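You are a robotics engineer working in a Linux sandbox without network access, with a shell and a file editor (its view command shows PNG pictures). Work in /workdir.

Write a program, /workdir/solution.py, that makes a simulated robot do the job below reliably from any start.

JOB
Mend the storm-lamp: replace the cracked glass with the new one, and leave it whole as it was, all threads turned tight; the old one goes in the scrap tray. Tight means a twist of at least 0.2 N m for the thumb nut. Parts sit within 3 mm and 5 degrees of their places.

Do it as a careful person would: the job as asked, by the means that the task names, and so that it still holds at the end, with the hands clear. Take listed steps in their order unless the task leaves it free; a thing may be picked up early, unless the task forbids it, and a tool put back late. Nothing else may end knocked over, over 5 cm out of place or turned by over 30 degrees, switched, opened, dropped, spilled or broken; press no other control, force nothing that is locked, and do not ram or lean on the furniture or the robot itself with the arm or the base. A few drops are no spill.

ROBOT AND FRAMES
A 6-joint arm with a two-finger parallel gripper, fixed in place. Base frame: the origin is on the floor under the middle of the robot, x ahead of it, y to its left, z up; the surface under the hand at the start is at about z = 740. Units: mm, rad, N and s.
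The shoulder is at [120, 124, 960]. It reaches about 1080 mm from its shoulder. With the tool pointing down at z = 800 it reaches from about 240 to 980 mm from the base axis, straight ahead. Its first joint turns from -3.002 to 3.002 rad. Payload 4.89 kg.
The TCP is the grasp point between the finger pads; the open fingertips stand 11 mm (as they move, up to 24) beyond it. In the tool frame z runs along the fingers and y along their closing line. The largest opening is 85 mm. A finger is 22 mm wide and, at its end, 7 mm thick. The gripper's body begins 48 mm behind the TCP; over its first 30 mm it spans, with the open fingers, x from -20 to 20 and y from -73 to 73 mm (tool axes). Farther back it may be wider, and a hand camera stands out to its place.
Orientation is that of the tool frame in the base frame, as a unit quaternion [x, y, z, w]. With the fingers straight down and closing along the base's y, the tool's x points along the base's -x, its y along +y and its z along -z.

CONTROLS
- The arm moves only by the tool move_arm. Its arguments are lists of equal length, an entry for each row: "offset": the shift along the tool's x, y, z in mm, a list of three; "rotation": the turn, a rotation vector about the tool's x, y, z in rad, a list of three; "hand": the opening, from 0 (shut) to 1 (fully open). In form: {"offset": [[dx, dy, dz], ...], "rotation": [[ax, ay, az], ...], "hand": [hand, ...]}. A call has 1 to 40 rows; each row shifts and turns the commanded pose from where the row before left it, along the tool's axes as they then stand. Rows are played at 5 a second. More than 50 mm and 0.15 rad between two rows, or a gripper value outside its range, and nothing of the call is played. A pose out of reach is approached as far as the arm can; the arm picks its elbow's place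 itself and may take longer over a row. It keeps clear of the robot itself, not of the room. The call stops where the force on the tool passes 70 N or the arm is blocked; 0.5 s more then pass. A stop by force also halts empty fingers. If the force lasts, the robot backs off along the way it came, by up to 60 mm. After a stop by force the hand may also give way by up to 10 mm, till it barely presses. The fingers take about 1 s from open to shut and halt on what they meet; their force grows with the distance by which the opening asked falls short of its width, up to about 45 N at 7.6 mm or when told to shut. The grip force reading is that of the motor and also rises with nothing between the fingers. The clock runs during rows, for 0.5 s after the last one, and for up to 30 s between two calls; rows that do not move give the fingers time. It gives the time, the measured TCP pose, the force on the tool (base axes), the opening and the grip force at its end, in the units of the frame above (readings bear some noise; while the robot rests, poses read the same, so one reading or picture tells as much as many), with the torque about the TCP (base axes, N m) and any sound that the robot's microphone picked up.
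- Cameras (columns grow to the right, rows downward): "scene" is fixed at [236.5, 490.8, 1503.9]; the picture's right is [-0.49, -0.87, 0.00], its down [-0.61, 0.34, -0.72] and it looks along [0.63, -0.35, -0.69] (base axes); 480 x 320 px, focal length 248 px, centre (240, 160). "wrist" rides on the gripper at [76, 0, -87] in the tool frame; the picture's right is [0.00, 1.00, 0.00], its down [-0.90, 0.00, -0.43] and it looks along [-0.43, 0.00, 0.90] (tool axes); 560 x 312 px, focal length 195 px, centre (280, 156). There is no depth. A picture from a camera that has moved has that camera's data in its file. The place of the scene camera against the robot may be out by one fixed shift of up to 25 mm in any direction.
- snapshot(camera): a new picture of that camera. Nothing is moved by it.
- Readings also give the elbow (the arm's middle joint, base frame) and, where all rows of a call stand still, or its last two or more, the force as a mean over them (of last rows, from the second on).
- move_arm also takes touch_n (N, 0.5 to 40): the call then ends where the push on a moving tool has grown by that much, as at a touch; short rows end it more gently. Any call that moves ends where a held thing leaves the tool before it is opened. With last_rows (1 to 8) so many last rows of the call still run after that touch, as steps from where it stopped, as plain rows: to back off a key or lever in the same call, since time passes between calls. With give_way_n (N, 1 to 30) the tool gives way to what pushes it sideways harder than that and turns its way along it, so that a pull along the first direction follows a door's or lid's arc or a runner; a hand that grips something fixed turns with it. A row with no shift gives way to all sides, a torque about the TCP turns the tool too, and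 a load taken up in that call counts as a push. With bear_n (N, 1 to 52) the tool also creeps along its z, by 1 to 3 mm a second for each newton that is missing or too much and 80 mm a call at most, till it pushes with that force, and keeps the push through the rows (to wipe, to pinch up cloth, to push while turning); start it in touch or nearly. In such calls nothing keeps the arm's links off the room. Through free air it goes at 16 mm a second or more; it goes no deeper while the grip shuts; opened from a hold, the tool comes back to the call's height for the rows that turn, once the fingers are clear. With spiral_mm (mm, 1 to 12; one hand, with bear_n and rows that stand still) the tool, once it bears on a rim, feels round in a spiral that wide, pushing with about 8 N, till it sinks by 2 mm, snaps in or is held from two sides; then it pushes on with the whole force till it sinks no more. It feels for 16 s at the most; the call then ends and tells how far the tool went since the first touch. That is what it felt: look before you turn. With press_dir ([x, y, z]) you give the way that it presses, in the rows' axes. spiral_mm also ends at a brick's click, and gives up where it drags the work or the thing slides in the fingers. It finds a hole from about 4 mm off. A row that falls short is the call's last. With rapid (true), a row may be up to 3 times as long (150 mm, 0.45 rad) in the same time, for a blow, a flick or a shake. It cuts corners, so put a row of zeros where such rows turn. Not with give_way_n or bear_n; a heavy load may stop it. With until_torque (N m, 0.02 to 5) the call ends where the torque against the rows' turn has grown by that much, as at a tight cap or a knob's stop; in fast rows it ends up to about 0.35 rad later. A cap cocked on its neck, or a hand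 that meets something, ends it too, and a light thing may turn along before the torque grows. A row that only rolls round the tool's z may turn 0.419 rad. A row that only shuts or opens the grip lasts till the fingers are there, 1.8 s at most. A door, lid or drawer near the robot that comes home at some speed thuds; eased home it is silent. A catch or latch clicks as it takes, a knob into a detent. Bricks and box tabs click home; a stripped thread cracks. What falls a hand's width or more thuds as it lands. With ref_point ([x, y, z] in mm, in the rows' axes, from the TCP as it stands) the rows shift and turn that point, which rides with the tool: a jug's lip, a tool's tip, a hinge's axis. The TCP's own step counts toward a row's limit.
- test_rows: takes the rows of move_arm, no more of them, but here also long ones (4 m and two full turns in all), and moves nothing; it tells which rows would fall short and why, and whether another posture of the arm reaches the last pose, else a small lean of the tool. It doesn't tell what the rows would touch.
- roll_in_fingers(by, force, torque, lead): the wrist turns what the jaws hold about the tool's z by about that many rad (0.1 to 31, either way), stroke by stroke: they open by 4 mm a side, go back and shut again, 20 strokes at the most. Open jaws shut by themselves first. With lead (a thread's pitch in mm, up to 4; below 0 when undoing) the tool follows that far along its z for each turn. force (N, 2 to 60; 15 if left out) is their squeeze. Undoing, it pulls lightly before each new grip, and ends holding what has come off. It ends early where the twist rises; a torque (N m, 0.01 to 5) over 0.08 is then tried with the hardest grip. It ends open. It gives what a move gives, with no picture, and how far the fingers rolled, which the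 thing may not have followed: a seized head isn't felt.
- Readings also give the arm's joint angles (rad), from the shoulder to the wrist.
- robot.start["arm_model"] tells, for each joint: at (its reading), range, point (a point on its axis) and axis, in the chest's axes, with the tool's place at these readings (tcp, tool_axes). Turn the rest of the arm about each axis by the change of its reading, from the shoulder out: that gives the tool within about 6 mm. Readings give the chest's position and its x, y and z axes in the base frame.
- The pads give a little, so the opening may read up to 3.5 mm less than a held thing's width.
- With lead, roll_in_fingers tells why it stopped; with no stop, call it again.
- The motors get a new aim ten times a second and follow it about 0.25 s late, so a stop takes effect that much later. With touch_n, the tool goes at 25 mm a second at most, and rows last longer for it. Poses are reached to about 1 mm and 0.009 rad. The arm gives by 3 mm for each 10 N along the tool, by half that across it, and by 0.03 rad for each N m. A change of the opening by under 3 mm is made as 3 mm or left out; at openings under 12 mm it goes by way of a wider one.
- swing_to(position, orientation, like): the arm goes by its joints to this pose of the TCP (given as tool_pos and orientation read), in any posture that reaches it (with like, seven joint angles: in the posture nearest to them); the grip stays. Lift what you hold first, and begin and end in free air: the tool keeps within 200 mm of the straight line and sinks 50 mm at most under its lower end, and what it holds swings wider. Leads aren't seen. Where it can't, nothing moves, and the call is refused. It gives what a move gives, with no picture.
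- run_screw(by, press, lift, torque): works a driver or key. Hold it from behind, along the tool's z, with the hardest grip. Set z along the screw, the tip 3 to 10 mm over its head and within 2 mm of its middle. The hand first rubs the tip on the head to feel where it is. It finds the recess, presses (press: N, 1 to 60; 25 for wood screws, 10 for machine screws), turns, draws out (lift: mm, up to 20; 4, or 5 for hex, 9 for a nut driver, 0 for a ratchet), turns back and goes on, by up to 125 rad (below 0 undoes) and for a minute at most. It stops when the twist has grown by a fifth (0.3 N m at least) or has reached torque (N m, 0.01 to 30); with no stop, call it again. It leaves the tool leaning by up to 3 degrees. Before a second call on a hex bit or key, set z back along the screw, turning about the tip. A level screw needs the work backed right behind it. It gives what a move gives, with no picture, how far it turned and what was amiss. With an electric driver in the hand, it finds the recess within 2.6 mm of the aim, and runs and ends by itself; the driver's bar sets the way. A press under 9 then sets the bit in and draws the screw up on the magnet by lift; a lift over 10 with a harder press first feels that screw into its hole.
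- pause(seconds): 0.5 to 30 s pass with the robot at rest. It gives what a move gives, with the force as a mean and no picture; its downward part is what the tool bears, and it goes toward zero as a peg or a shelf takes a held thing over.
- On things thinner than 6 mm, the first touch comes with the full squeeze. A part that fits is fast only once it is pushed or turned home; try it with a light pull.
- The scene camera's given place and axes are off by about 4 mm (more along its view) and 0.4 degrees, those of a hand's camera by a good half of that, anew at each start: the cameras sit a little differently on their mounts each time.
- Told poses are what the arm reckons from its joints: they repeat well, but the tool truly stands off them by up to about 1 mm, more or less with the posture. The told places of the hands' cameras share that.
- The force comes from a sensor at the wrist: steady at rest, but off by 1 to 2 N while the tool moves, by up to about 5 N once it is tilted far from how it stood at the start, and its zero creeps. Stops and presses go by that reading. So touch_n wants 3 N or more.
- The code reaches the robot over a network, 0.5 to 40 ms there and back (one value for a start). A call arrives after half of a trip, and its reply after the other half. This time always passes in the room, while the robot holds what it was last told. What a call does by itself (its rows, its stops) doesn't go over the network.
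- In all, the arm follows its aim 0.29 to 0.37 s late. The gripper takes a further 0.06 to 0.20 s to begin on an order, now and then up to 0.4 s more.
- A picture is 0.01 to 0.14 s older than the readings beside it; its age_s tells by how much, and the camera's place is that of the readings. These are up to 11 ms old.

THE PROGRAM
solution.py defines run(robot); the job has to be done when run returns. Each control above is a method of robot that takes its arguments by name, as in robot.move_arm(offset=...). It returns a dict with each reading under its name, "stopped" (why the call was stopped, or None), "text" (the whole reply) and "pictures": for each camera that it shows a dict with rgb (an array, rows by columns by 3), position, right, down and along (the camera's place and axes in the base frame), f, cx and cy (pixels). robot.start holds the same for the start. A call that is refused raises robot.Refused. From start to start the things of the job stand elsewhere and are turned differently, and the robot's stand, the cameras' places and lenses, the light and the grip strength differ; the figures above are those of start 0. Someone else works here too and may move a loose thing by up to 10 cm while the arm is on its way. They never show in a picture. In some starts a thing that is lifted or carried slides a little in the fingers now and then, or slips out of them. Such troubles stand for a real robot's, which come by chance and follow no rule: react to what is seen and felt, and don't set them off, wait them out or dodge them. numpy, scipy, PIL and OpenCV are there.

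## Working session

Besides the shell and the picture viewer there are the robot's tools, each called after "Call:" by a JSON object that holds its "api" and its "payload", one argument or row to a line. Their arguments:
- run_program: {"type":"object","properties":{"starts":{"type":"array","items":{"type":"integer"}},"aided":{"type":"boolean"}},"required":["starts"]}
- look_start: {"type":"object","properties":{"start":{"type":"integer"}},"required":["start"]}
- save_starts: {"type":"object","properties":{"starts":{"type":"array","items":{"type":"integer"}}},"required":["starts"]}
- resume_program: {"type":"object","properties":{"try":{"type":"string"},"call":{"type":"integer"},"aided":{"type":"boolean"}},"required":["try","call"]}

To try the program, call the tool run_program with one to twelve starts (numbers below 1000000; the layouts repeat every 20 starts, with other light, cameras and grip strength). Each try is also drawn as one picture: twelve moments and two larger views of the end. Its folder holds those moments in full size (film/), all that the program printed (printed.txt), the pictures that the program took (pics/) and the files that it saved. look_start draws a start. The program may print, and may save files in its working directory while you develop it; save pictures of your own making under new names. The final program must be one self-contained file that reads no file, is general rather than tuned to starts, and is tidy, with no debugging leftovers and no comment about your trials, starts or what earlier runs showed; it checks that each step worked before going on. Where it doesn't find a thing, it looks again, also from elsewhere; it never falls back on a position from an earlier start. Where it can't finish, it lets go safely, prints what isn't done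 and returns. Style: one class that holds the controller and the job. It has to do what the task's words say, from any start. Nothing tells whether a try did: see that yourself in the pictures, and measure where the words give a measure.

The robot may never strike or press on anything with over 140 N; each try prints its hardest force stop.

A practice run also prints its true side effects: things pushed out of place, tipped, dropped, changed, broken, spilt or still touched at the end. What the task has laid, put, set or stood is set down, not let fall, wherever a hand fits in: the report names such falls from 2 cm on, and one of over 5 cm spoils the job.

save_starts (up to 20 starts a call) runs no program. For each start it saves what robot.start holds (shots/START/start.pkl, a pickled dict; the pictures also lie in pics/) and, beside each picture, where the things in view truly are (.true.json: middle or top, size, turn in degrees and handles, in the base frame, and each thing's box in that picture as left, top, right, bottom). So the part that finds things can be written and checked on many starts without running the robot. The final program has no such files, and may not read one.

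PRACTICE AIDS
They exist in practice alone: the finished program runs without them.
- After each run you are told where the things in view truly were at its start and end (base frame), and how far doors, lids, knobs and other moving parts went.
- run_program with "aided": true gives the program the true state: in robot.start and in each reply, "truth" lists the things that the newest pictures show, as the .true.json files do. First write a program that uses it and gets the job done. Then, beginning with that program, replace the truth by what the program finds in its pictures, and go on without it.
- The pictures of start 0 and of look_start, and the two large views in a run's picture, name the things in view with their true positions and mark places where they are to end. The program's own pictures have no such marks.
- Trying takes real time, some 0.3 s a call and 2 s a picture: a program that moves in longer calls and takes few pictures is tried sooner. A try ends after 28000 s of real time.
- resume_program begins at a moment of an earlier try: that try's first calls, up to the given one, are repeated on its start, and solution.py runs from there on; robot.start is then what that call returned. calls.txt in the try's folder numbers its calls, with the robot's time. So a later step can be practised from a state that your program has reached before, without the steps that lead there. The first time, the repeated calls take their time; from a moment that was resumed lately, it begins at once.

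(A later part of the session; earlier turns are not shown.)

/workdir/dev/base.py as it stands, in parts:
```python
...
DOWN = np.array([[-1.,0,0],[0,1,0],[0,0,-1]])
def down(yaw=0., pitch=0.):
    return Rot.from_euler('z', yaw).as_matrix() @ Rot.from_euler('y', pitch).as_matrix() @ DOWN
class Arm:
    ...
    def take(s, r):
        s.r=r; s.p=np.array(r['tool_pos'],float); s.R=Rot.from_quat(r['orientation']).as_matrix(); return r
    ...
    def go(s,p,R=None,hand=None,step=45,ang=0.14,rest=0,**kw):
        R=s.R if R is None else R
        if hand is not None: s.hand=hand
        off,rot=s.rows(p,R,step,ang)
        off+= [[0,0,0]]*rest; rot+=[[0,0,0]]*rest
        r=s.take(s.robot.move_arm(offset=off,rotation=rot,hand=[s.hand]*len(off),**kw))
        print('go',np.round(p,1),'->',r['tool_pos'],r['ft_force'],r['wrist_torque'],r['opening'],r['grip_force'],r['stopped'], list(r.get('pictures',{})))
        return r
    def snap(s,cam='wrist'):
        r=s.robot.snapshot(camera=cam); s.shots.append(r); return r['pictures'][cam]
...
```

Call:
{"api": "run_program", "payload": {
  "starts": [0],
  "aided": true
}}

```text
start 0: the program ran to its end; ended at 30 s after 27 calls; force stops 0; side effects: none; picture: runs/002_start0/film.png
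truly, at the start (base frame, mm): new glass middle [668.0, -60.0, 790.0], turned -167.0 degrees; storm-lamp hood middle [650.0, 210.0, 899.0], turned -90.0 degrees; thumb nut middle [650.0, 270.0, 893.0], turned -90.0 degrees; thumb nut middle [650.0, 150.0, 893.0], turned -90.0 degrees; cracked glass middle [650.0, 210.0, 830.0], turned -90.0 degrees; scrap tray top [671.0, 494.0, 744.0], turned -60.0 degrees; leaflet middle [880.0, -124.0, 873.0], turned -99.0 degrees; storm-lamp base middle [650.0, 210.0, 818.0], turned -90.0 degrees
truly, at the end (base frame, mm): new glass middle [668.0, -60.0, 790.0], turned -167.0 degrees; storm-lamp hood middle [650.0, 210.0, 899.0], turned -90.0 degrees; thumb nut middle [650.0, 270.0, 893.0], turned -90.0 degrees; thumb nut middle [650.0, 150.0, 893.0], turned -90.0 degrees; cracked glass middle [650.0, 210.0, 830.0], turned -90.0 degrees; scrap tray top [671.0, 494.0, 744.0], turned -60.0 degrees; leaflet middle [880.0, -124.0, 873.0], turned -99.0 degrees; storm-lamp base middle [650.0, 210.0, 818.0], turned -90.0 degrees
4.0], 'size': [124.0, 144.0], 'yaw': -60.0}, {'name': 'leaflet', 'centre': [880.0, -124.0, 873.0], 'size': [420.0, 193.0, 265.0], 'yaw': -99.0, 'tilt': 0, 'foot_top_z': [740.0, 1005.0]}, {'name': 'storm-lamp base', 'centre': [650.0, 210.0, 818.0], 'size': [156.0, 156.0, 156.0], 'yaw': -90.0, 'tilt': 0, 'foot_top_z': [740.0, 896.0]}]
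go [ 520  210 1072] -> [520.3, 209.9, 1071.6] [-0.1, -0.2, -0.3] [0.03, -0.01, -0.01] 85.2 0.1 None []
clock: 2.5
tool_pos: [520.3, 209.9, 1071.6]
orientation: [-0.001, 1.0, 0.0, 0.0]
ft_force: [-0.1, -0.2, -0.3]
mean force: [-0.12, 0.53, 0.0]
wrist_torque: [0.03, -0.01, -0.01]
opening: 85.2
grip_force: 0.1
joint angles: [0.161, 0.005, 0.0, 1.747, 1.752, 1.571, 0.159]
elbow: [60.9, 7.1, 1384.9]
joints allow a turn about the tool's z of: [2.793, -3.142]
chest position: [-0.0, 0.1, 960.1]
chest axes: [[1.0, 0.0, 0.0], [0.0, 1.0, 0.0], [0.0, 0.0, 1.0]]
dict_keys(['stopped', 'text', 'clock', 'tool_pos', 'orientation', 'ft_force', 'mean force', 'wrist_torque', 'opening', 'grip_force', 'joint angles', 'elbow', "joints allow a turn about the tool's z of", 'chest position', 'chest axes', 'truth', 'pictures'])
go [653.5 210.  998.8] -> [653.5, 209.5, 998.8] [0.0, 0.0, 0.2] [0.0, 0.0, -0.01] 85.2 0.1 None []
go [593.2 210.  959.3] -> [593.1, 210.2, 959.3] [1.1, 0.2, 1.0] [-0.01, 0.21, -0.02] 85.2 0.0 None []
go [557.1 210.  934.7] -> [557.0, 209.9, 935.3] [2.6, 0.0, 2.4] [0.02, 0.51, 0.0] 85.2 0.1 None []
go [573.3 157.5 934.7] -> [573.0, 157.5, 934.4] [3.0, -0.3, 1.9] [-0.09, 0.45, 0.19] 85.2 0.0 None []
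go [581.5 256.9 943.5] -> [581.6, 257.2, 943.7] [1.1, 0.7, 2.3] [0.08, 0.33, -0.11] 85.2 0.0 None []
go [653.5 210.  998.8] -> [653.5, 209.7, 998.8] [-0.2, 0.0, -0.6] [-0.01, -0.01, -0.01] 85.2 0.1 None []
go [720.7 210.  992.1] -> [721.3, 210.4, 991.9] [-0.4, -0.2, -1.2] [0.0, 0.03, -0.01] 85.2 0.1 None []
go [ 560    0 1072] -> [559.8, -1.0, 1072.2] [0.4, 0.1, -0.3] [-0.02, 0.08, -0.02] 85.2 0.2 None []
go [ 672.8 -100.2 1006.5] -> [672.5, -100.5, 1005.7] [0.8, 0.1, 1.6] [0.01, 0.26, -0.03] 85.2 0.1 None []
go [ 719.3 -219.8 1027.6] -> [719.4, -219.8, 1027.7] [1.2, 0.1, 1.6] [0.02, 0.3, -0.02] 85.2 0.0 None []
go [ 719.3 -219.8  927.6] -> [719.4, -219.7, 927.4] [1.1, 0.3, 2.3] [0.0, 0.33, -0.04] 85.2 0.1 None []
go [7.5230e+02 2.0000e-01 1.0276e+03] -> [752.2, 0.6, 1027.8] [1.2, 0.3, 1.6] [0.01, 0.28, -0.05] 85.2 0.0 None []
go [7.523e+02 2.000e-01 9.276e+02] -> [753.0, 0.1, 927.7] [1.4, -0.3, 2.2] [0.07, 0.38, 0.01] 85.2 0.0 None []
```

```bash
cd /workdir; ls runs/002_start0 runs/002_start0/pics; cat runs/002_start0/calls.txt | head; cat > dev/mont.py <<'EOF'
import sys
from PIL import Image, ImageDraw
def mont(files,out,cols=2,scale=1.5,crop=None):
    ims=[Image.open(f).convert('RGB') for f in files]
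    if crop: ims=[i.crop(crop) for i in ims]
    ims=[i.resize((int(i.width*scale),int(i.height*scale)),Image.BICUBIC) for i in ims]
    w=max(i.width for i in ims);h=max(i.height for i in ims)
    M=Image.new('RGB',(w*cols,h*((len(ims)+cols-1)//cols)))
    for k,(i,f) in enumerate(zip(ims,files)):
        ImageDraw.Draw(i).text((3,3),'/'.join(f.split('/')[-3::2]),fill=(255,255,0))
        M.paste(i,((k%cols)*w,(k//cols)*h))
    M.save(out)
if __name__=='__main__':
    out=sys.argv[1];cols=int(sys.argv[2]);sc=float(sys.argv[3]);f=sys.argv[4:]
    crop=None
    if ',' in f[0]: crop=tuple(map(int,f[0].split(',')));f=f[1:]
    mont(f,out,cols,sc,crop)
EOF
F=($(ls runs/002_start0/pics/*wrist.png)); echo ${F[@]}; python3 dev/mont.py pics/a.png 2 1.7 ${F[@]:2:6};python3 dev/mont.py pics/b.png 2 1.7 ${F[@]:8:6}
```

```text
runs/002_start0:
calls.txt
film
film.png
pics
printed.txt
shots.pkl
solution.py

runs/002_start0/pics:
000_scene.json
000_scene.png
000_wrist.json
000_wrist.png
002_wrist.json
002_wrist.png
004_wrist.json
004_wrist.png
007_wrist.json
007_wrist.png
009_wrist.json
009_wrist.png
011_wrist.json
011_wrist.png
014_wrist.json
014_wrist.png
016_wrist.json
016_wrist.png
018_wrist.json
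018_wrist.png
022_wrist.json
022_wrist.png
024_wrist.json
024_wrist.png
027_wrist.json
027_wrist.png
029_wrist.json
029_wrist.png
031_wrist.json
031_wrist.png
1 2.5 s move_arm
2 2.5 s snapshot
3 4.4 s move_arm
4 4.4 s snapshot
5 6.3 s move_arm
6 6.3 s snapshot
7 8.0 s move_arm
8 8.0 s snapshot
9 10.1 s move_arm
10 10.1 s snapshot
runs/002_start0/pics/000_wrist.png runs/002_start0/pics/002_wrist.png runs/002_start0/pics/004_wrist.png runs/002_start0/pics/007_wrist.png runs/002_start0/pics/009_wrist.png runs/002_start0/pics/011_wrist.png runs/002_start0/pics/014_wrist.png runs/002_start0/pics/016_wrist.png runs/002_start0/pics/018_wrist.png runs/002_start0/pics/022_wrist.png runs/002_start0/pics/024_wrist.png runs/002_start0/pics/027_wrist.png runs/002_start0/pics/029_wrist.png runs/002_start0/pics/031_wrist.png
```

View /workdir/pics/a.png

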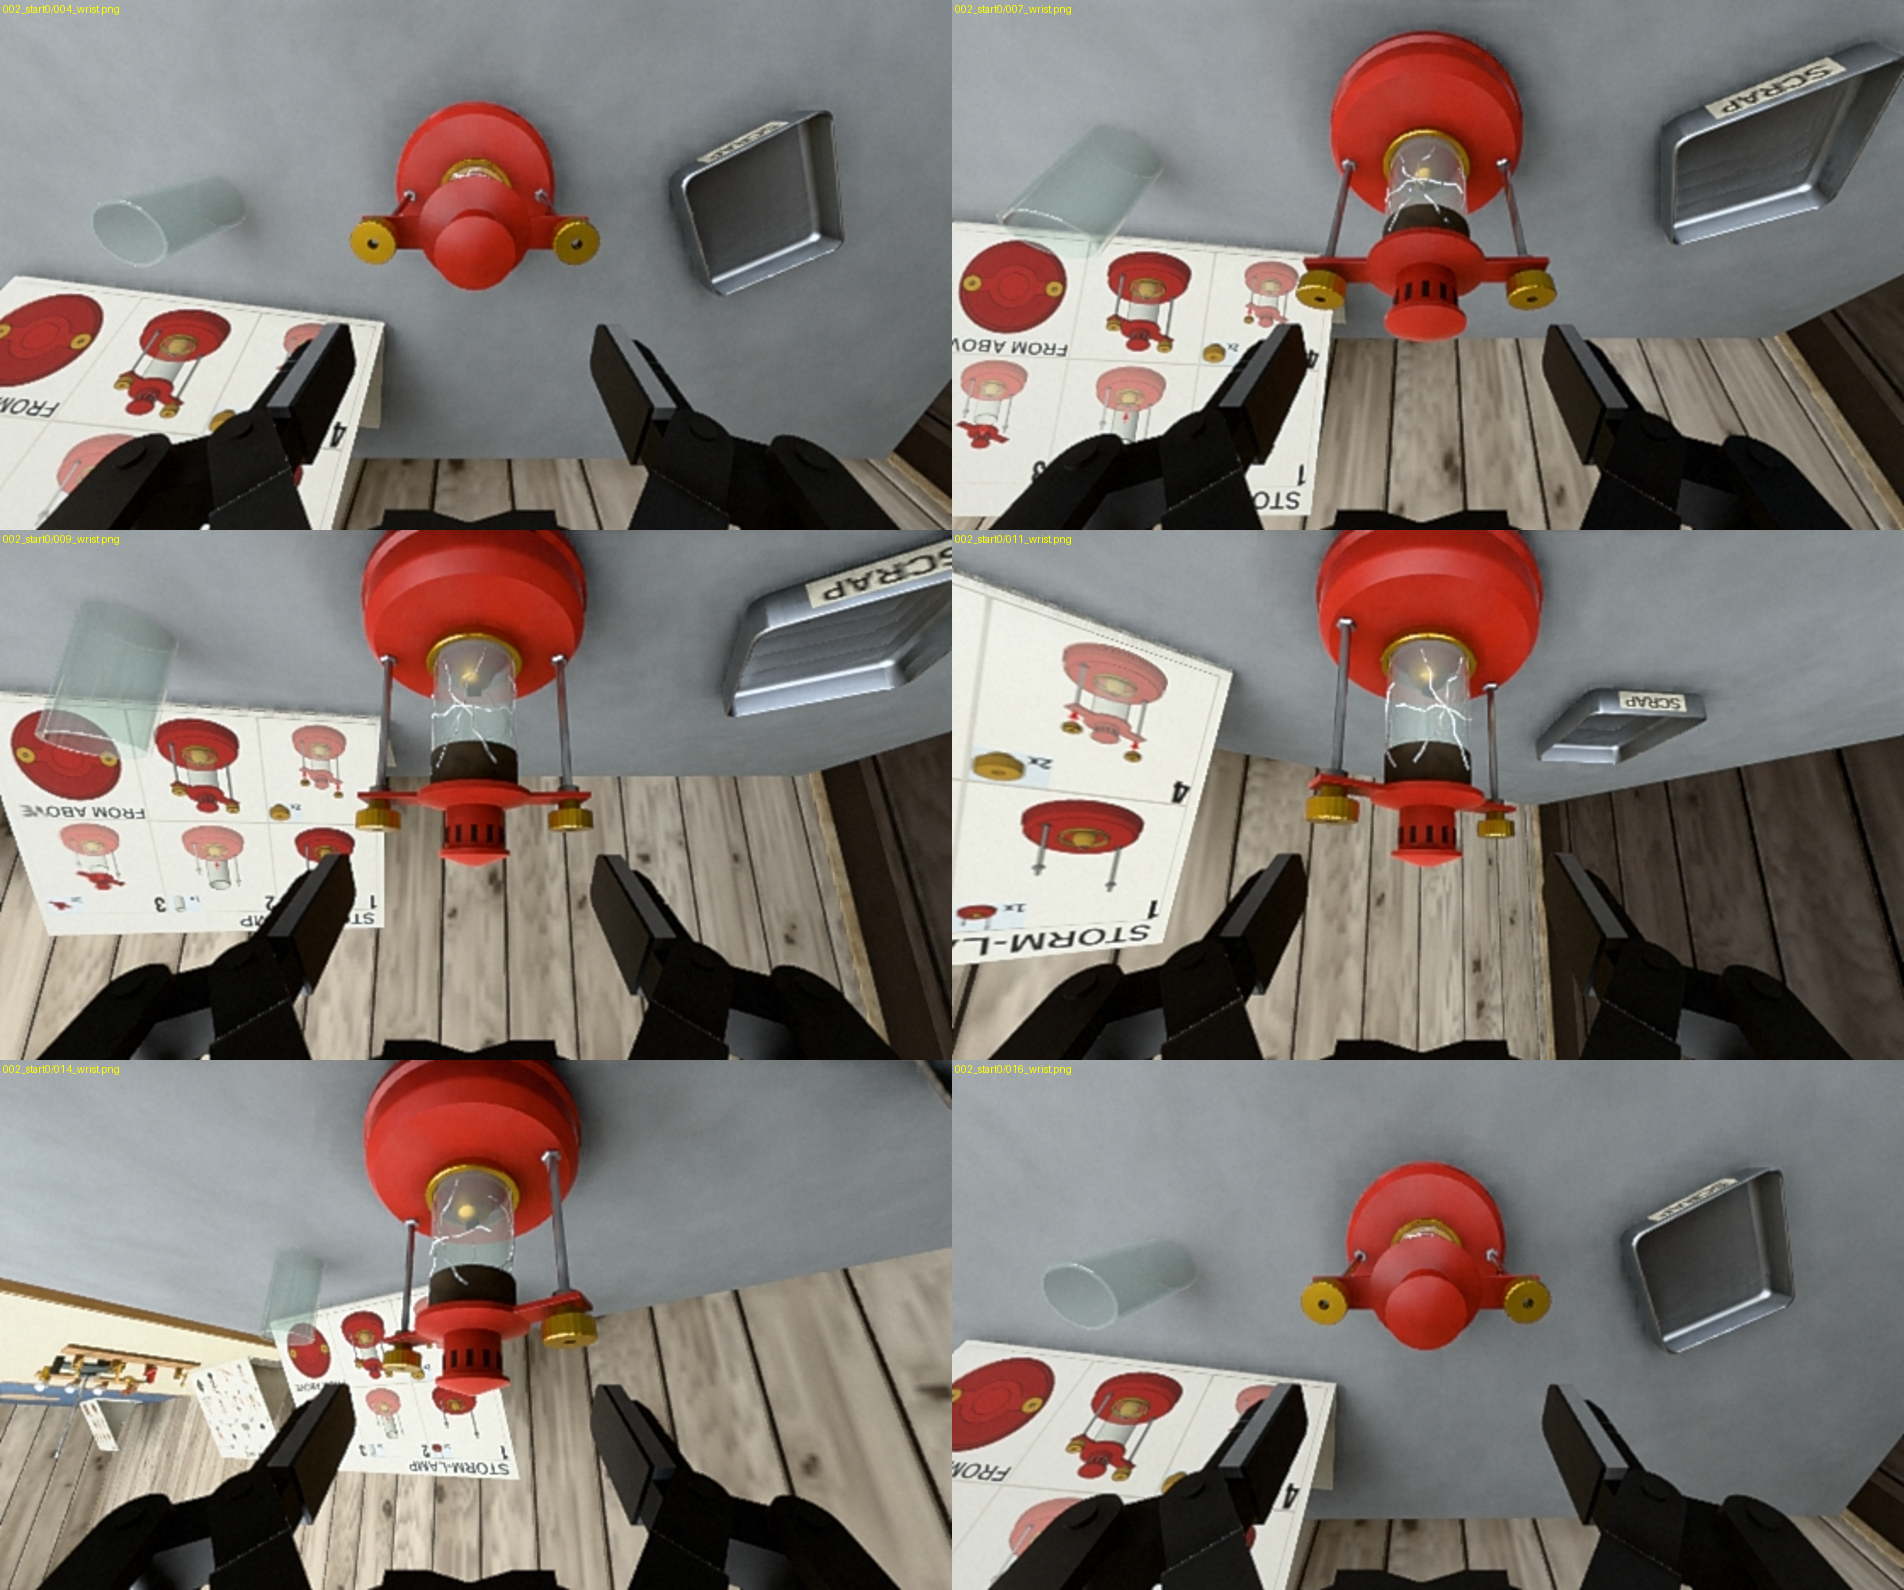

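View /workdir/pics/b.png

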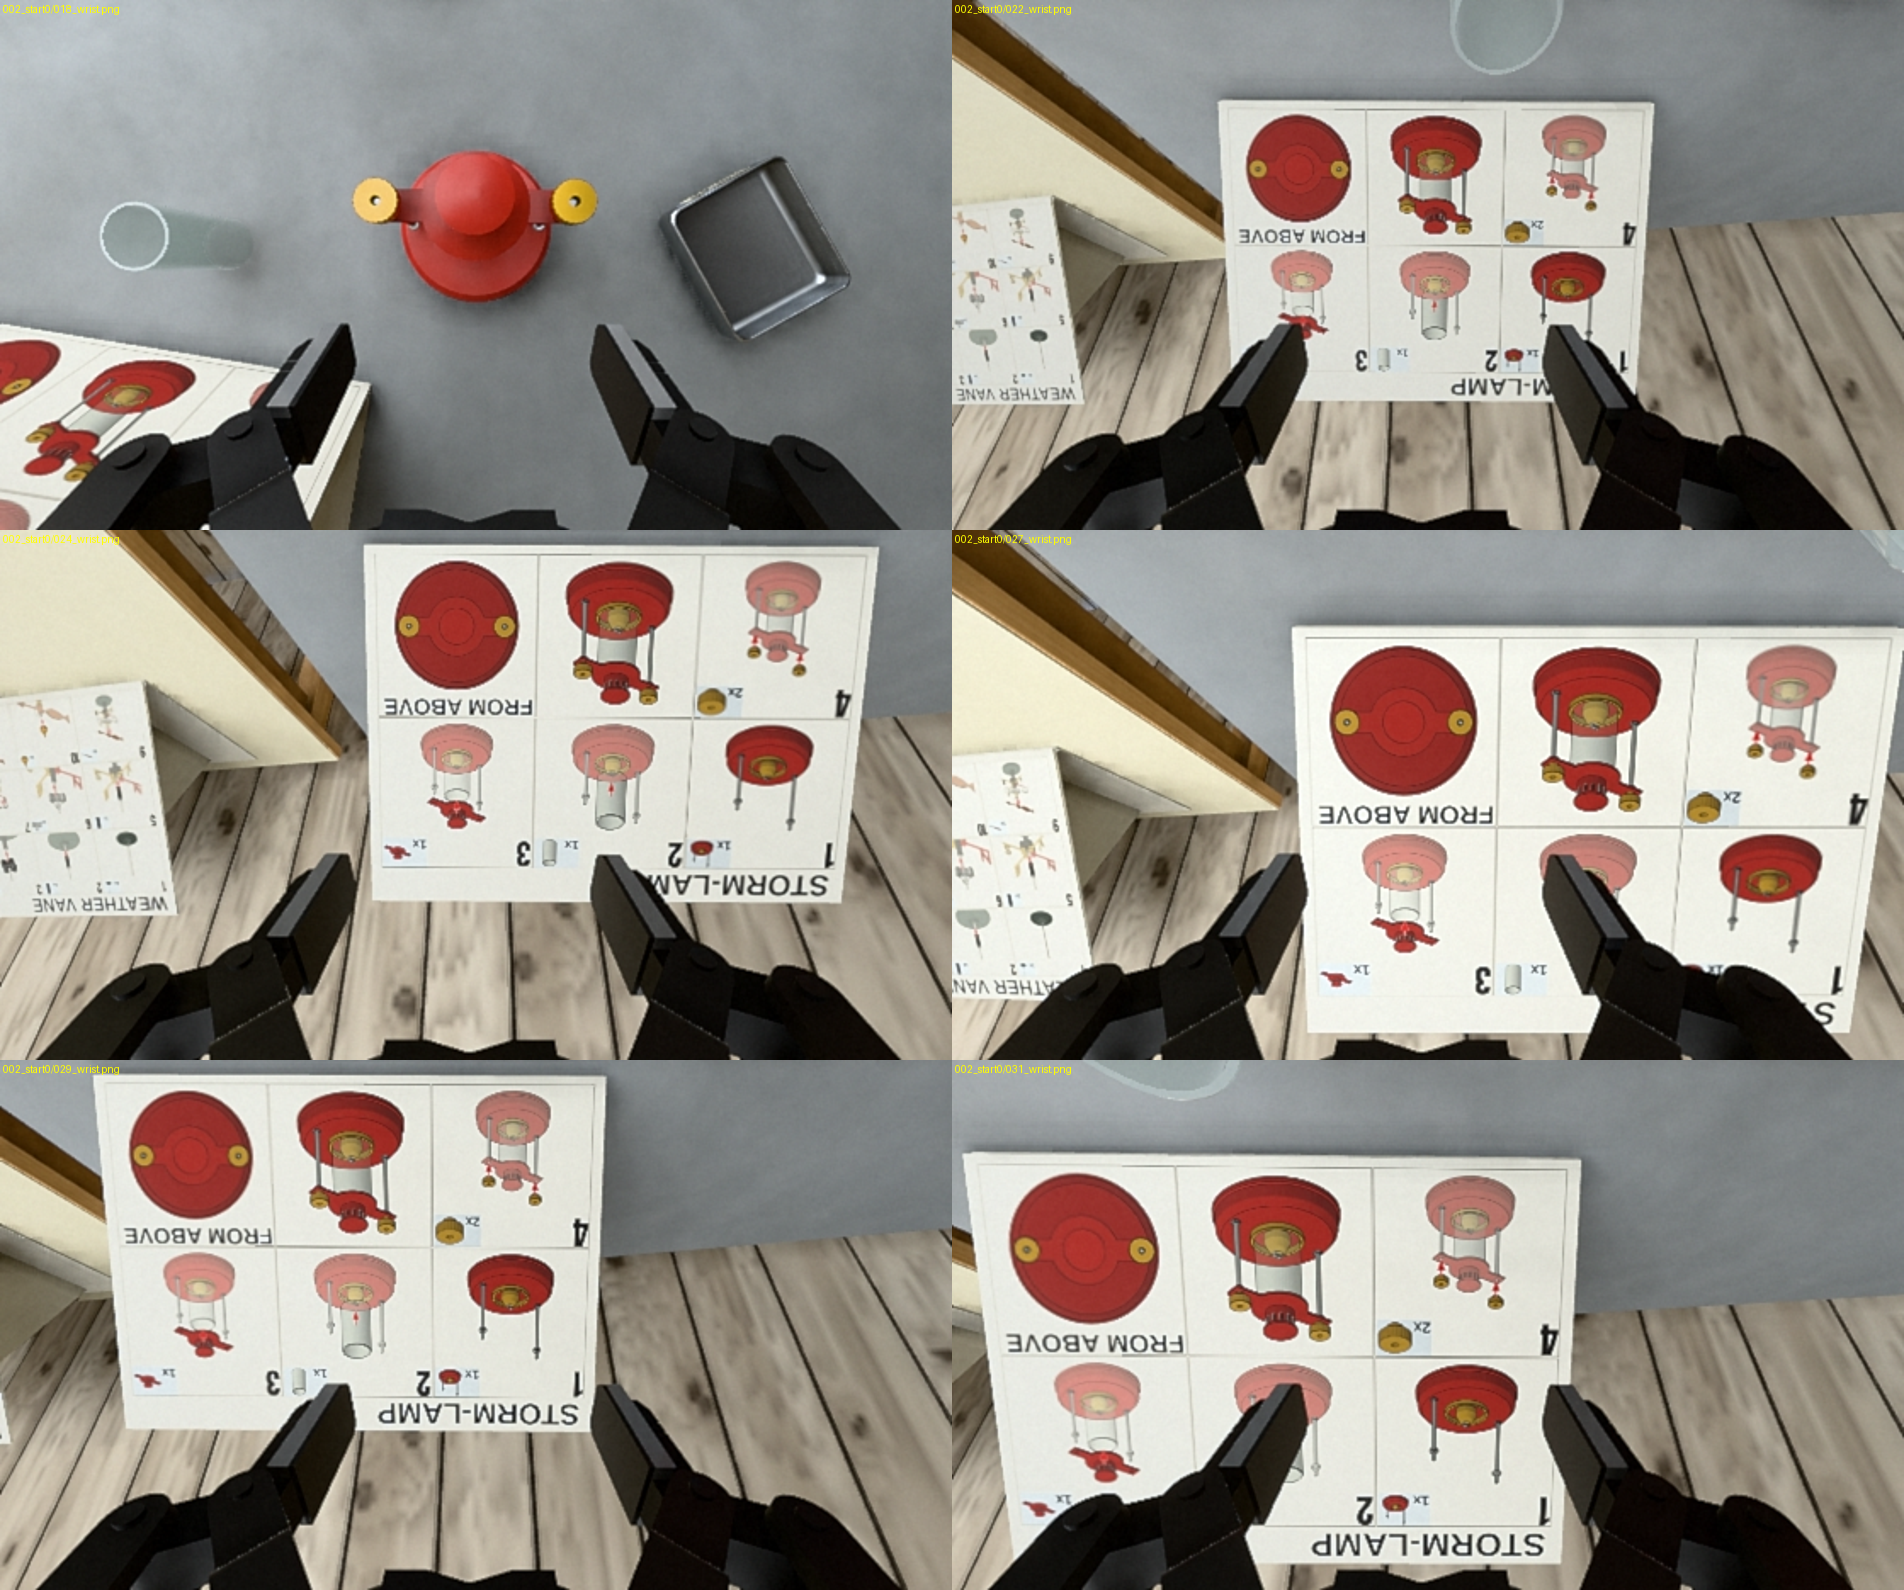

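```bash
cd /workdir; cat dev/base.py > solution.py; cat >> solution.py <<'EOF'
def show(r):
    print('   |', r['text'].replace('\n',' | '))
    for t in r.get('truth',[]):
        if t['name'] not in('leaflet',): print('      ',t['name'],t.get('centre',t.get('top')),t['yaw'],t.get('tilt'))
def run(robot):
    a=Arm(robot)
    N=np.array([650,150,0.])
    a.go(N+[0,0,1000],down(),hand=45/85,rest=2); a.snap()
    a.go(N+[0,0,940],down(),rest=2); a.snap()
    a.go(N+[0,0,911],down(),rest=2,touch_n=5); a.snap()
    show(a.shots[-1])
    for i in range(4):
        r=a.take(robot.roll_in_fingers(by=-12.56,force=20,torque=0.6,lead=-1.0)); show(r); print(r.keys())
        a.snap(); show(a.shots[-1])
        if r['opening']<29: break
    a.hand=0
    a.go(a.p+[0,0,30],rest=2); a.snap(); show(a.shots[-1])
    pickle.dump(a.shots,open('shots.pkl','wb'))
EOF
```

```text
(no output)
```

Call:
{"api": "run_program", "payload": {
  "starts": [0],
  "aided": true
}}

```text
start 0: the program ran to its end; ended at 281 s after 16 calls; force stops 0; side effects: none; picture: runs/003_start0/film.png
truly, at the start (base frame, mm): new glass middle [668.0, -60.0, 790.0], turned -167.0 degrees; storm-lamp hood middle [650.0, 210.0, 899.0], turned -90.0 degrees; thumb nut middle [650.0, 270.0, 893.0], turned -90.0 degrees; thumb nut middle [650.0, 150.0, 893.0], turned -90.0 degrees; cracked glass middle [650.0, 210.0, 830.0], turned -90.0 degrees; scrap tray top [671.0, 494.0, 744.0], turned -60.0 degrees; leaflet middle [880.0, -124.0, 873.0], turned -99.0 degrees; storm-lamp base middle [650.0, 210.0, 818.0], turned -90.0 degrees
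truly, at the end (base frame, mm): new glass middle [668.0, -60.0, 790.0], turned -167.0 degrees; storm-lamp hood middle [650.0, 210.0, 899.0], turned -90.0 degrees; thumb nut middle [650.0, 270.0, 893.0], turned -90.0 degrees; thumb nut middle [650.0, 150.0, 899.0], turned -119.0 degrees; cracked glass middle [650.0, 210.0, 830.0], turned -90.0 degrees; scrap tray top [671.0, 494.0, 744.0], turned -60.0 degrees; storm-lamp base middle [650.0, 210.0, 818.0], turned -90.0 degrees; leaflet middle [880.0, -124.0, 873.0], turned -99.0 degrees; scrap tray middle [671.0, 494.0, 755.0], turned -60.0 degrees
', 'chest axes', 'fingers rolled', 'strokes', 'truth', 'pictures'])
   | taken
       new glass [668.0, -60.0, 790.0] -167.0 0
       storm-lamp hood [650.0, 210.0, 899.0] -90.0 0
       thumb nut [650.0, 270.0, 893.0] -90.0 0
       thumb nut [650.0, 150.0, 899.0] -92.0 0
       cracked glass [650.0, 210.0, 830.0] -90.0 0
       scrap tray [671.0, 494.0, 744.0] -60.0 None
       storm-lamp base [650.0, 210.0, 818.0] -90.0 0
       scrap tray [671.0, 494.0, 755.0] -60.0 0
   | clock: 279.3 | tool_pos: [649.0, 149.4, 923.6] | orientation: [0.025, 1.0, 0.005, 0.008] | ft_force: [0.3, -0.5, 0.6] | mean force: [0.25, -0.6, 0.71] | wrist_torque: [0.07, 0.06, 0.01] | opening: 40.8 | grip_force: 0.2 | joint angles: [0.023, 0.356, 0.0, 1.733, 2.105, 1.562, 0.073] | elbow: [207.9, 9.9, 1358.0] | chest position: [-0.0, 0.1, 960.1] | chest axes: [[1.0, 0.0, 0.0], [0.0, 1.0, 0.0], [0.0, 0.0, 1.0]] | fingers rolled: -12.566 | strokes: 6
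       new glass [668.0, -60.0, 790.0] -167.0 0
       storm-lamp hood [650.0, 210.0, 899.0] -90.0 0
       thumb nut [650.0, 270.0, 893.0] -90.0 0
       thumb nut [650.0, 150.0, 899.0] -119.0 0
       cracked glass [650.0, 210.0, 830.0] -90.0 0
       scrap tray [671.0, 494.0, 744.0] -60.0 None
       storm-lamp base [650.0, 210.0, 818.0] -90.0 0
       scrap tray [671.0, 494.0, 755.0] -60.0 0
dict_keys(['stopped', 'text', 'clock', 'tool_pos', 'orientation', 'ft_force', 'mean force', 'wrist_torque', 'opening', 'grip_force', 'joint angles', 'elbow', 'chest position', 'chest axes', 'fingers rolled', 'strokes', 'truth', 'pictures'])
   | taken
       new glass [668.0, -60.0, 790.0] -167.0 0
       storm-lamp hood [650.0, 210.0, 899.0] -90.0 0
       thumb nut [650.0, 270.0, 893.0] -90.0 0
       thumb nut [650.0, 150.0, 899.0] -119.0 0
       cracked glass [650.0, 210.0, 830.0] -90.0 0
       scrap tray [671.0, 494.0, 744.0] -60.0 None
       storm-lamp base [650.0, 210.0, 818.0] -90.0 0
       scrap tray [671.0, 494.0, 755.0] -60.0 0
go [649.  149.4 953.6] -> [649.1, 149.3, 953.9] [0.3, -0.4, 0.2] [0.05, 0.07, -0.01] 0.0 29.4 None []
   | taken
       new glass [668.0, -60.0, 790.0] -167.0 0
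       storm-lamp hood [650.0, 210.0, 899.0] -90.0 0
       thumb nut [650.0, 270.0, 893.0] -90.0 0
       thumb nut [650.0, 150.0, 899.0] -119.0 0
       cracked glass [650.0, 210.0, 830.0] -90.0 0
       scrap tray [671.0, 494.0, 744.0] -60.0 None
       storm-lamp base [650.0, 210.0, 818.0] -90.0 0
       scrap tray [671.0, 494.0, 755.0] -60.0 0
```

```bash
cd /workdir; D=$(ls -d runs/* | tail -1); cat $D/printed.txt | cut -c1-900; python3 dev/mont.py pics/a.png 3 1.2 $(ls $D/pics/*wrist.png | tail -n +2)
```

```text
go [ 650.  150. 1000.] -> [650.0, 150.4, 999.7] [-0.5, -0.5, -0.1] [0.07, -0.06, -0.01] 45.1 0.1 None []
go [650. 150. 940.] -> [649.7, 149.3, 939.6] [0.2, 0.3, 0.2] [-0.04, 0.05, -0.01] 45.1 0.1 None []
go [650. 150. 911.] -> [650.4, 150.1, 911.5] [0.1, -0.1, 0.1] [0.02, 0.03, 0.02] 45.1 0.0 None []
   | taken
       new glass [668.0, -60.0, 790.0] -167.0 0
       storm-lamp hood [650.0, 210.0, 899.0] -90.0 0
       thumb nut [650.0, 270.0, 893.0] -90.0 0
       thumb nut [650.0, 150.0, 893.0] -90.0 0
       cracked glass [650.0, 210.0, 830.0] -90.0 0
       scrap tray [671.0, 494.0, 744.0] -60.0 None
       storm-lamp base [650.0, 210.0, 818.0] -90.0 0
       scrap tray [671.0, 494.0, 755.0] -60.0 0
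   | clock: 73.4 | tool_pos: [649.6, 149.8, 914.4] | orientation: [0.01, 1.0, 0.0, 0.001] | ft_force: [0.4, 0.1, 0.0] | mean force: [0.14, 0.15, 0.0] | wrist_torque: [-0.01, 0.07, -0.02] | opening: 39.6 | grip_force: 0.1 | joint angles: [0.028, 0.374, 0.0, 1.73, 2.107, 1.571, 0.047] | elbow: [214.9, 11.1, 1356.0] | chest position: [-0.0, 0.1, 960.1] | chest axes: [[1.0, 0.0, 0.0], [0.0, 1.0, 0.0], [0.0, 0.0, 1.0]] | fingers rolled: -12.566 | strokes: 6
       new glass [668.0, -60.0, 790.0] -167.0 0
       storm-lamp hood [650.0, 210.0, 899.0] -90.0 0
       thumb nut [650.0, 270.0, 893.0] -90.0 0
       thumb nut [650.0, 150.0, 895.0] -91.0 0
       cracked glass [650.0, 210.0, 830.0] -90.0 0
       scrap tray [671.0, 494.0, 744.0] -60.0 None
       storm-lamp base [650.0, 210.0, 818.0] -90.0 0
       scrap tray [671.0, 494.0, 755.0] -60.0 0
dict_keys(['stopped', 'text', 'clock', 'tool_pos', 'orientation', 'ft_force', 'mean force', 'wrist_torque', 'opening', 'grip_force', 'joint angles', 'elbow', 'chest position', 'chest axes', 'fingers rolled', 'strokes', 'truth', 'pictures'])
   | taken
       new glass [668.0, -60.0, 790.0] -167.0 0
       storm-lamp hood [650.0, 210.0, 899.0] -90.0 0
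       thumb nut [650.0, 270.0, 893.0] -90.0 0
       thumb nut [650.0, 150.0, 895.0] -91.0 0
       cracked glass [650.0, 210.0, 830.0] -90.0 0
       scrap tray [671.0, 494.0, 744.0] -60.0 None
       storm-lamp base [650.0, 210.0, 818.0] -90.0 0
       scrap tray [671.0, 494.0, 755.0] -60.0 0
   | clock: 141.3 | tool_pos: [649.2, 149.9, 917.5] | orientation: [0.012, 1.0, 0.001, 0.008] | ft_force: [-0.1, 0.0, 0.0] | mean force: [-0.14, 0.0, -0.05] | wrist_torque: [0.0, 0.01, 0.0] | opening: 40.8 | grip_force: 0.0 | joint angles: [0.026, 0.365, 0.0, 1.738, 2.119, 1.571, 0.051] | elbow: [211.2, 10.9, 1356.9] | chest position: [-0.0, 0.1, 960.1] | chest axes: [[1.0, 0.0, 0.0], [0.0, 1.0, 0.0], [0.0, 0.0, 1.0]] | fingers rolled: -12.566 | strokes: 6
       new glass [668.0, -60.0, 790.0] -167.0 0
       storm-lamp hood [650.0, 210.0, 899.0] -90.0 0
       thumb nut [650.0, 270.0, 893.0] -90.0 0
       thumb nut [650.0, 150.0, 897.0] -92.0 0
       cracked glass [650.0, 210.0, 830.0] -90.0 0
       scrap tray [671.0, 494.0, 744.0] -60.0 None
       storm-lamp base [650.0, 210.0, 818.0] -90.0 0
       scrap tray [671.0, 494.0, 755.0] -60.0 0
dict_keys(['stopped', 'text', 'clock', 'tool_pos', 'orientation', 'ft_force', 'mean force', 'wrist_torque', 'opening', 'grip_force', 'joint angles', 'elbow', 'chest position', 'chest axes', 'fingers rolled', 'strokes', 'truth', 'pictures'])
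   | taken
       new glass [668.0, -60.0, 790.0] -167.0 0
       storm-lamp hood [650.0, 210.0, 899.0] -90.0 0
       thumb nut [650.0, 270.0, 893.0] -90.0 0
       thumb nut [650.0, 150.0, 897.0] -92.0 0
       cracked glass [650.0, 210.0, 830.0] -90.0 0
       scrap tray [671.0, 494.0, 744.0] -60.0 None
       storm-lamp base [650.0, 210.0, 818.0] -90.0 0
       scrap tray [671.0, 494.0, 755.0] -60.0 0
   | clock: 208.8 | tool_pos: [649.2, 149.6, 920.7] | orientation: [0.016, 1.0, 0.001, 0.008] | ft_force: [-0.3, 0.1, 0.0] | mean force: [-0.36, 0.15, -0.03] | wrist_torque: [-0.02, -0.02, -0.01] | opening: 40.8 | grip_force: 0.0 | joint angles: [0.026, 0.361, 0.0, 1.735, 2.11, 1.571, 0.058] | elbow: [210.0, 10.9, 1358.0] | chest position: [-0.0, 0.1, 960.1] | chest axes: [[1.0, 0.0, 0.0], [0.0, 1.0, 0.0], [0.0, 0.0, 1.0]] | fingers rolled: -12.566 | strokes: 6
       new glass [668.0, -60.0, 790.0] -167.0 0
       storm-lamp hood [650.0, 210.0, 899.0] -90.0 0
       thumb nut [650.0, 270.0, 893.0] -90.0 0
       thumb nut [650.0, 150.0, 899.0] -92.0 0
       cracked glass [650.0, 210.0, 830.0] -90.0 0
       scrap tray [671.0, 494.0, 744.0] -60.0 None
       storm-lamp base [650.0, 210.0, 818.0] -90.0 0
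       scrap tray [671.0, 494.0, 755.0] -60.0 0
dict_keys(['stopped', 'text', 'clock', 'tool_pos', 'orientation', 'ft_force', 'mean force', 'wrist_torque', 'opening', 'grip_force', 'joint angles', 'elbow', 'chest position', 'chest axes', 'fingers rolled', 'strokes', 'truth', 'pictures'])
   | taken
       new glass [668.0, -60.0, 790.0] -167.0 0
       storm-lamp hood [650.0, 210.0, 899.0] -90.0 0
       thumb nut [650.0, 270.0, 893.0] -90.0 0
       thumb nut [650.0, 150.0, 899.0] -92.0 0
       cracked glass [650.0, 210.0, 830.0] -90.0 0
       scrap tray [671.0, 494.0, 744.0] -60.0 None
       storm-lamp base [650.0, 210.0, 818.0] -90.0 0
       scrap tray [671.0, 494.0, 755.0] -60.0 0
   | clock: 279.3 | tool_pos: [649.0, 149.4, 923.6] | orientation: [0.025, 1.0, 0.005, 0.008] | ft_force: [0.3, -0.5, 0.6] | mean force: [0.25, -0.6, 0.71] | wrist_torque: [0.07, 0.06, 0.01] | opening: 40.8 | grip_force: 0.2 | joint angles: [0.023, 0.356, 0.0, 1.733, 2.105, 1.562, 0.073] | elbow: [207.9, 9.9, 1358.0] | chest position: [-0.0, 0.1, 960.1] | chest axes: [[1.0, 0.0, 0.0], [0.0, 1.0, 0.0], [0.0, 0.0, 1.0]] | fingers rolled: -12.566 | strokes: 6
       new glass [668.0, -60.0, 790.0] -167.0 0
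       storm-lamp hood [650.0, 210.0, 899.0] -90.0 0
       thumb nut [650.0, 270.0, 893.0] -90.0 0
       thumb nut [650.0, 150.0, 899.0] -119.0 0
       cracked glass [650.0, 210.0, 830.0] -90.0 0
       scrap tray [671.0, 494.0, 744.0] -60.0 None
       storm-lamp base [650.0, 210.0, 818.0] -90.0 0
       scrap tray [671.0, 494.0, 755.0] -60.0 0
dict_keys(['stopped', 'text', 'clock', 'tool_pos', 'orientation', 'ft_force', 'mean force', 'wrist_torque', 'opening', 'grip_force', 'joint angles', 'elbow', 'chest position', 'chest axes', 'fingers rolled', 'strokes', 'truth', 'pictures'])
   | taken
       new glass [668.0, -60.0, 790.0] -167.0 0
       storm-lamp hood [650.0, 210.0, 899.0] -90.0 0
       thumb nut [650.0, 270.0, 893.0] -90.0 0
       thumb nut [650.0, 150.0, 899.0] -119.0 0
       cracked glass [650.0, 210.0, 830.0] -90.0 0
       scrap tray [671.0, 494.0, 744.0] -60.0 None
       storm-lamp base [650.0, 210.0, 818.0] -90.0 0
       scrap tray [671.0, 494.0, 755.0] -60.0 0
go [649.  149.4 953.6] -> [649.1, 149.3, 953.9] [0.3, -0.4, 0.2] [0.05, 0.07, -0.01] 0.0 29.4 None []
   | taken
       new glass [668.0, -60.0, 790.0] -167.0 0
       storm-lamp hood [650.0, 210.0, 899.0] -90.0 0
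       thumb nut [650.0, 270.0, 893.0] -90.0 0
       thumb nut [650.0, 150.0, 899.0] -119.0 0
       cracked glass [650.0, 210.0, 830.0] -90.0 0
       scrap tray [671.0, 494.0, 744.0] -60.0 None
       storm-lamp base [650.0, 210.0, 818.0] -90.0 0
       scrap tray [671.0, 494.0, 755.0] -60.0 0
```

View /workdir/pics/a.png

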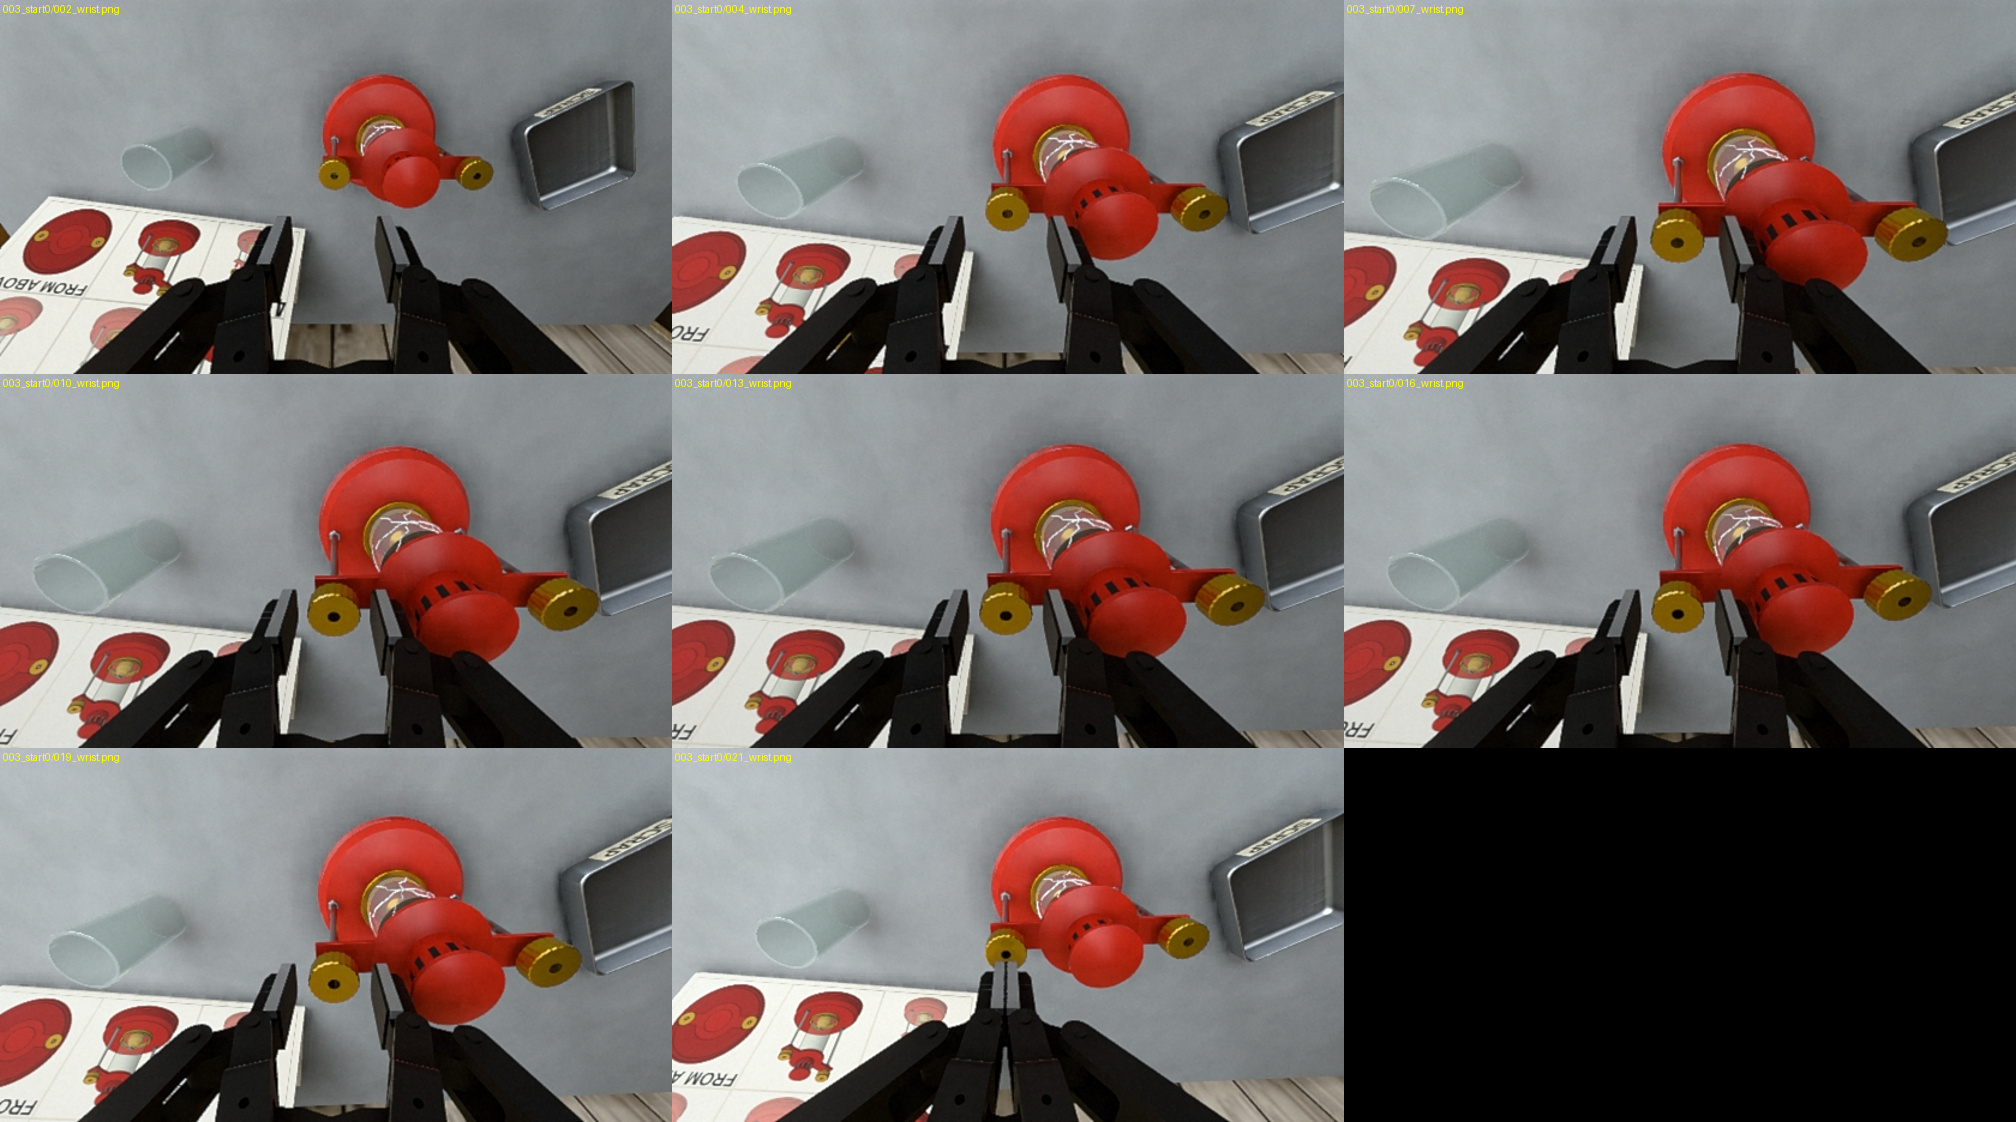

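```bash
cd /workdir; cat dev/base.py > solution.py; cat >> solution.py <<'EOF'
def tr(a,names=('thumb nut',)):
    a.snap()
    print('      T',[(t['name'][-5:],t.get('centre',t.get('top')),t['yaw'],t.get('tilt')) for t in a.shots[-1]['truth'] if t['name'] in names])
def raw(a,off,rot,hand,tag='',**kw):
    r=a.take(a.robot.move_arm(offset=off,rotation=rot,hand=hand,**kw))
    e=Rot.from_matrix(a.R@DOWN.T).as_rotvec()
    print(tag,r['clock'],r['tool_pos'],np.round(e,3),r['ft_force'],r.get('mean force'),r['wrist_torque'],r['opening'],r['grip_force'],r['stopped'],r['joint angles'][-1], [k for k in r if k not in KEYS])
    return r
KEYS=['stopped', 'text', 'clock', 'tool_pos', 'orientation', 'ft_force', 'mean force', 'wrist_torque', 'opening', 'grip_force', 'joint angles', 'elbow', "joints allow a turn about the tool's z of", 'chest position', 'chest axes', 'truth', 'pictures']
Z=[0,0,0]
def run(robot):
    a=Arm(robot)
    a.go([480,60,900],down())
    for op in (85,56,40,27,0):
        a.go([480,60,775],down(),hand=op/85,rest=6)
        r=raw(a,[[0,0,2]]*15,[Z]*15,[op/85]*15,'touch %d'%op,touch_n=4)
        if op==85: print(r['text'])
        raw(a,[Z]*3,[Z]*3,[op/85]*3,'  rest')
        raw(a,[[0,0,-1]]+[Z]*3,[Z]*4,[op/85]*4,'  up1')
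        raw(a,[[0,0,-1]]+[Z]*3,[Z]*4,[op/85]*4,'  up1')
        raw(a,[[0,0,-10]]+[Z]*3,[Z]*4,[op/85]*4,'  up10')
    for i in range(3): raw(a,[Z]*3,[Z]*3,[.5]*3,'zero')
    for i in range(6): raw(a,[[0,0.3,0]]+[Z]*2,[Z]*3,[.5]*3,'small')
    for i in range(6): raw(a,[[0,20*(-1)**i,0]]+[Z]*2,[Z]*3,[.5]*3,'big')
    a.go([480,60,1000],down())
    N=np.array([650,150,0.])
    a.go(N+[0,0,1000],down(),hand=42/85,rest=2)
    a.go(N+[0,0,911],down(),rest=2,touch_n=5)
    o=42/85
    raw(a,[Z]*7,[[0,0,.4]]*6+[Z],[o]*7,'wind')
    for k in range(11):
        raw(a,[Z],[Z],[0],'grip')
        if k==0:
            for j in range(4): raw(a,[Z],[[0,0,-.05]],[0],'  undo')
            raw(a,[[0,0,-.4/6.283]]*11+[Z]*3,[[0,0,-.4]]*11+[[0,0,-.2],Z,Z],[0]*14,'undo')
        else:
            raw(a,[[0,0,-.4/6.283]]*12+[Z]*2,[[0,0,-.4]]*12+[Z]*2,[0]*14,'undo')
        tr(a)
        r=raw(a,[[0,0,-2]]+[Z]*2,[Z]*3,[0]*3,'pull')
        if r['mean force'][2]>-2.5:
            r=raw(a,[[0,0,-2]]+[Z]*2,[Z]*3,[0]*3,'pull')
            if r['mean force'][2]>-3: break
            raw(a,[[0,0,2]],[Z],[0],'back')
        raw(a,[[0,0,2]],[Z],[0],'back')
        raw(a,[Z],[Z],[o],'open')
        raw(a,[Z]*12,[[0,0,.4]]*12,[o]*12,'wind')
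    raw(a,[[0,0,-5]]*4,[Z]*4,[0]*4,'lift',touch_n=6); tr(a)
    pickle.dump(a.shots,open('shots.pkl','wb'))
EOF
```

```text
(no output)
```

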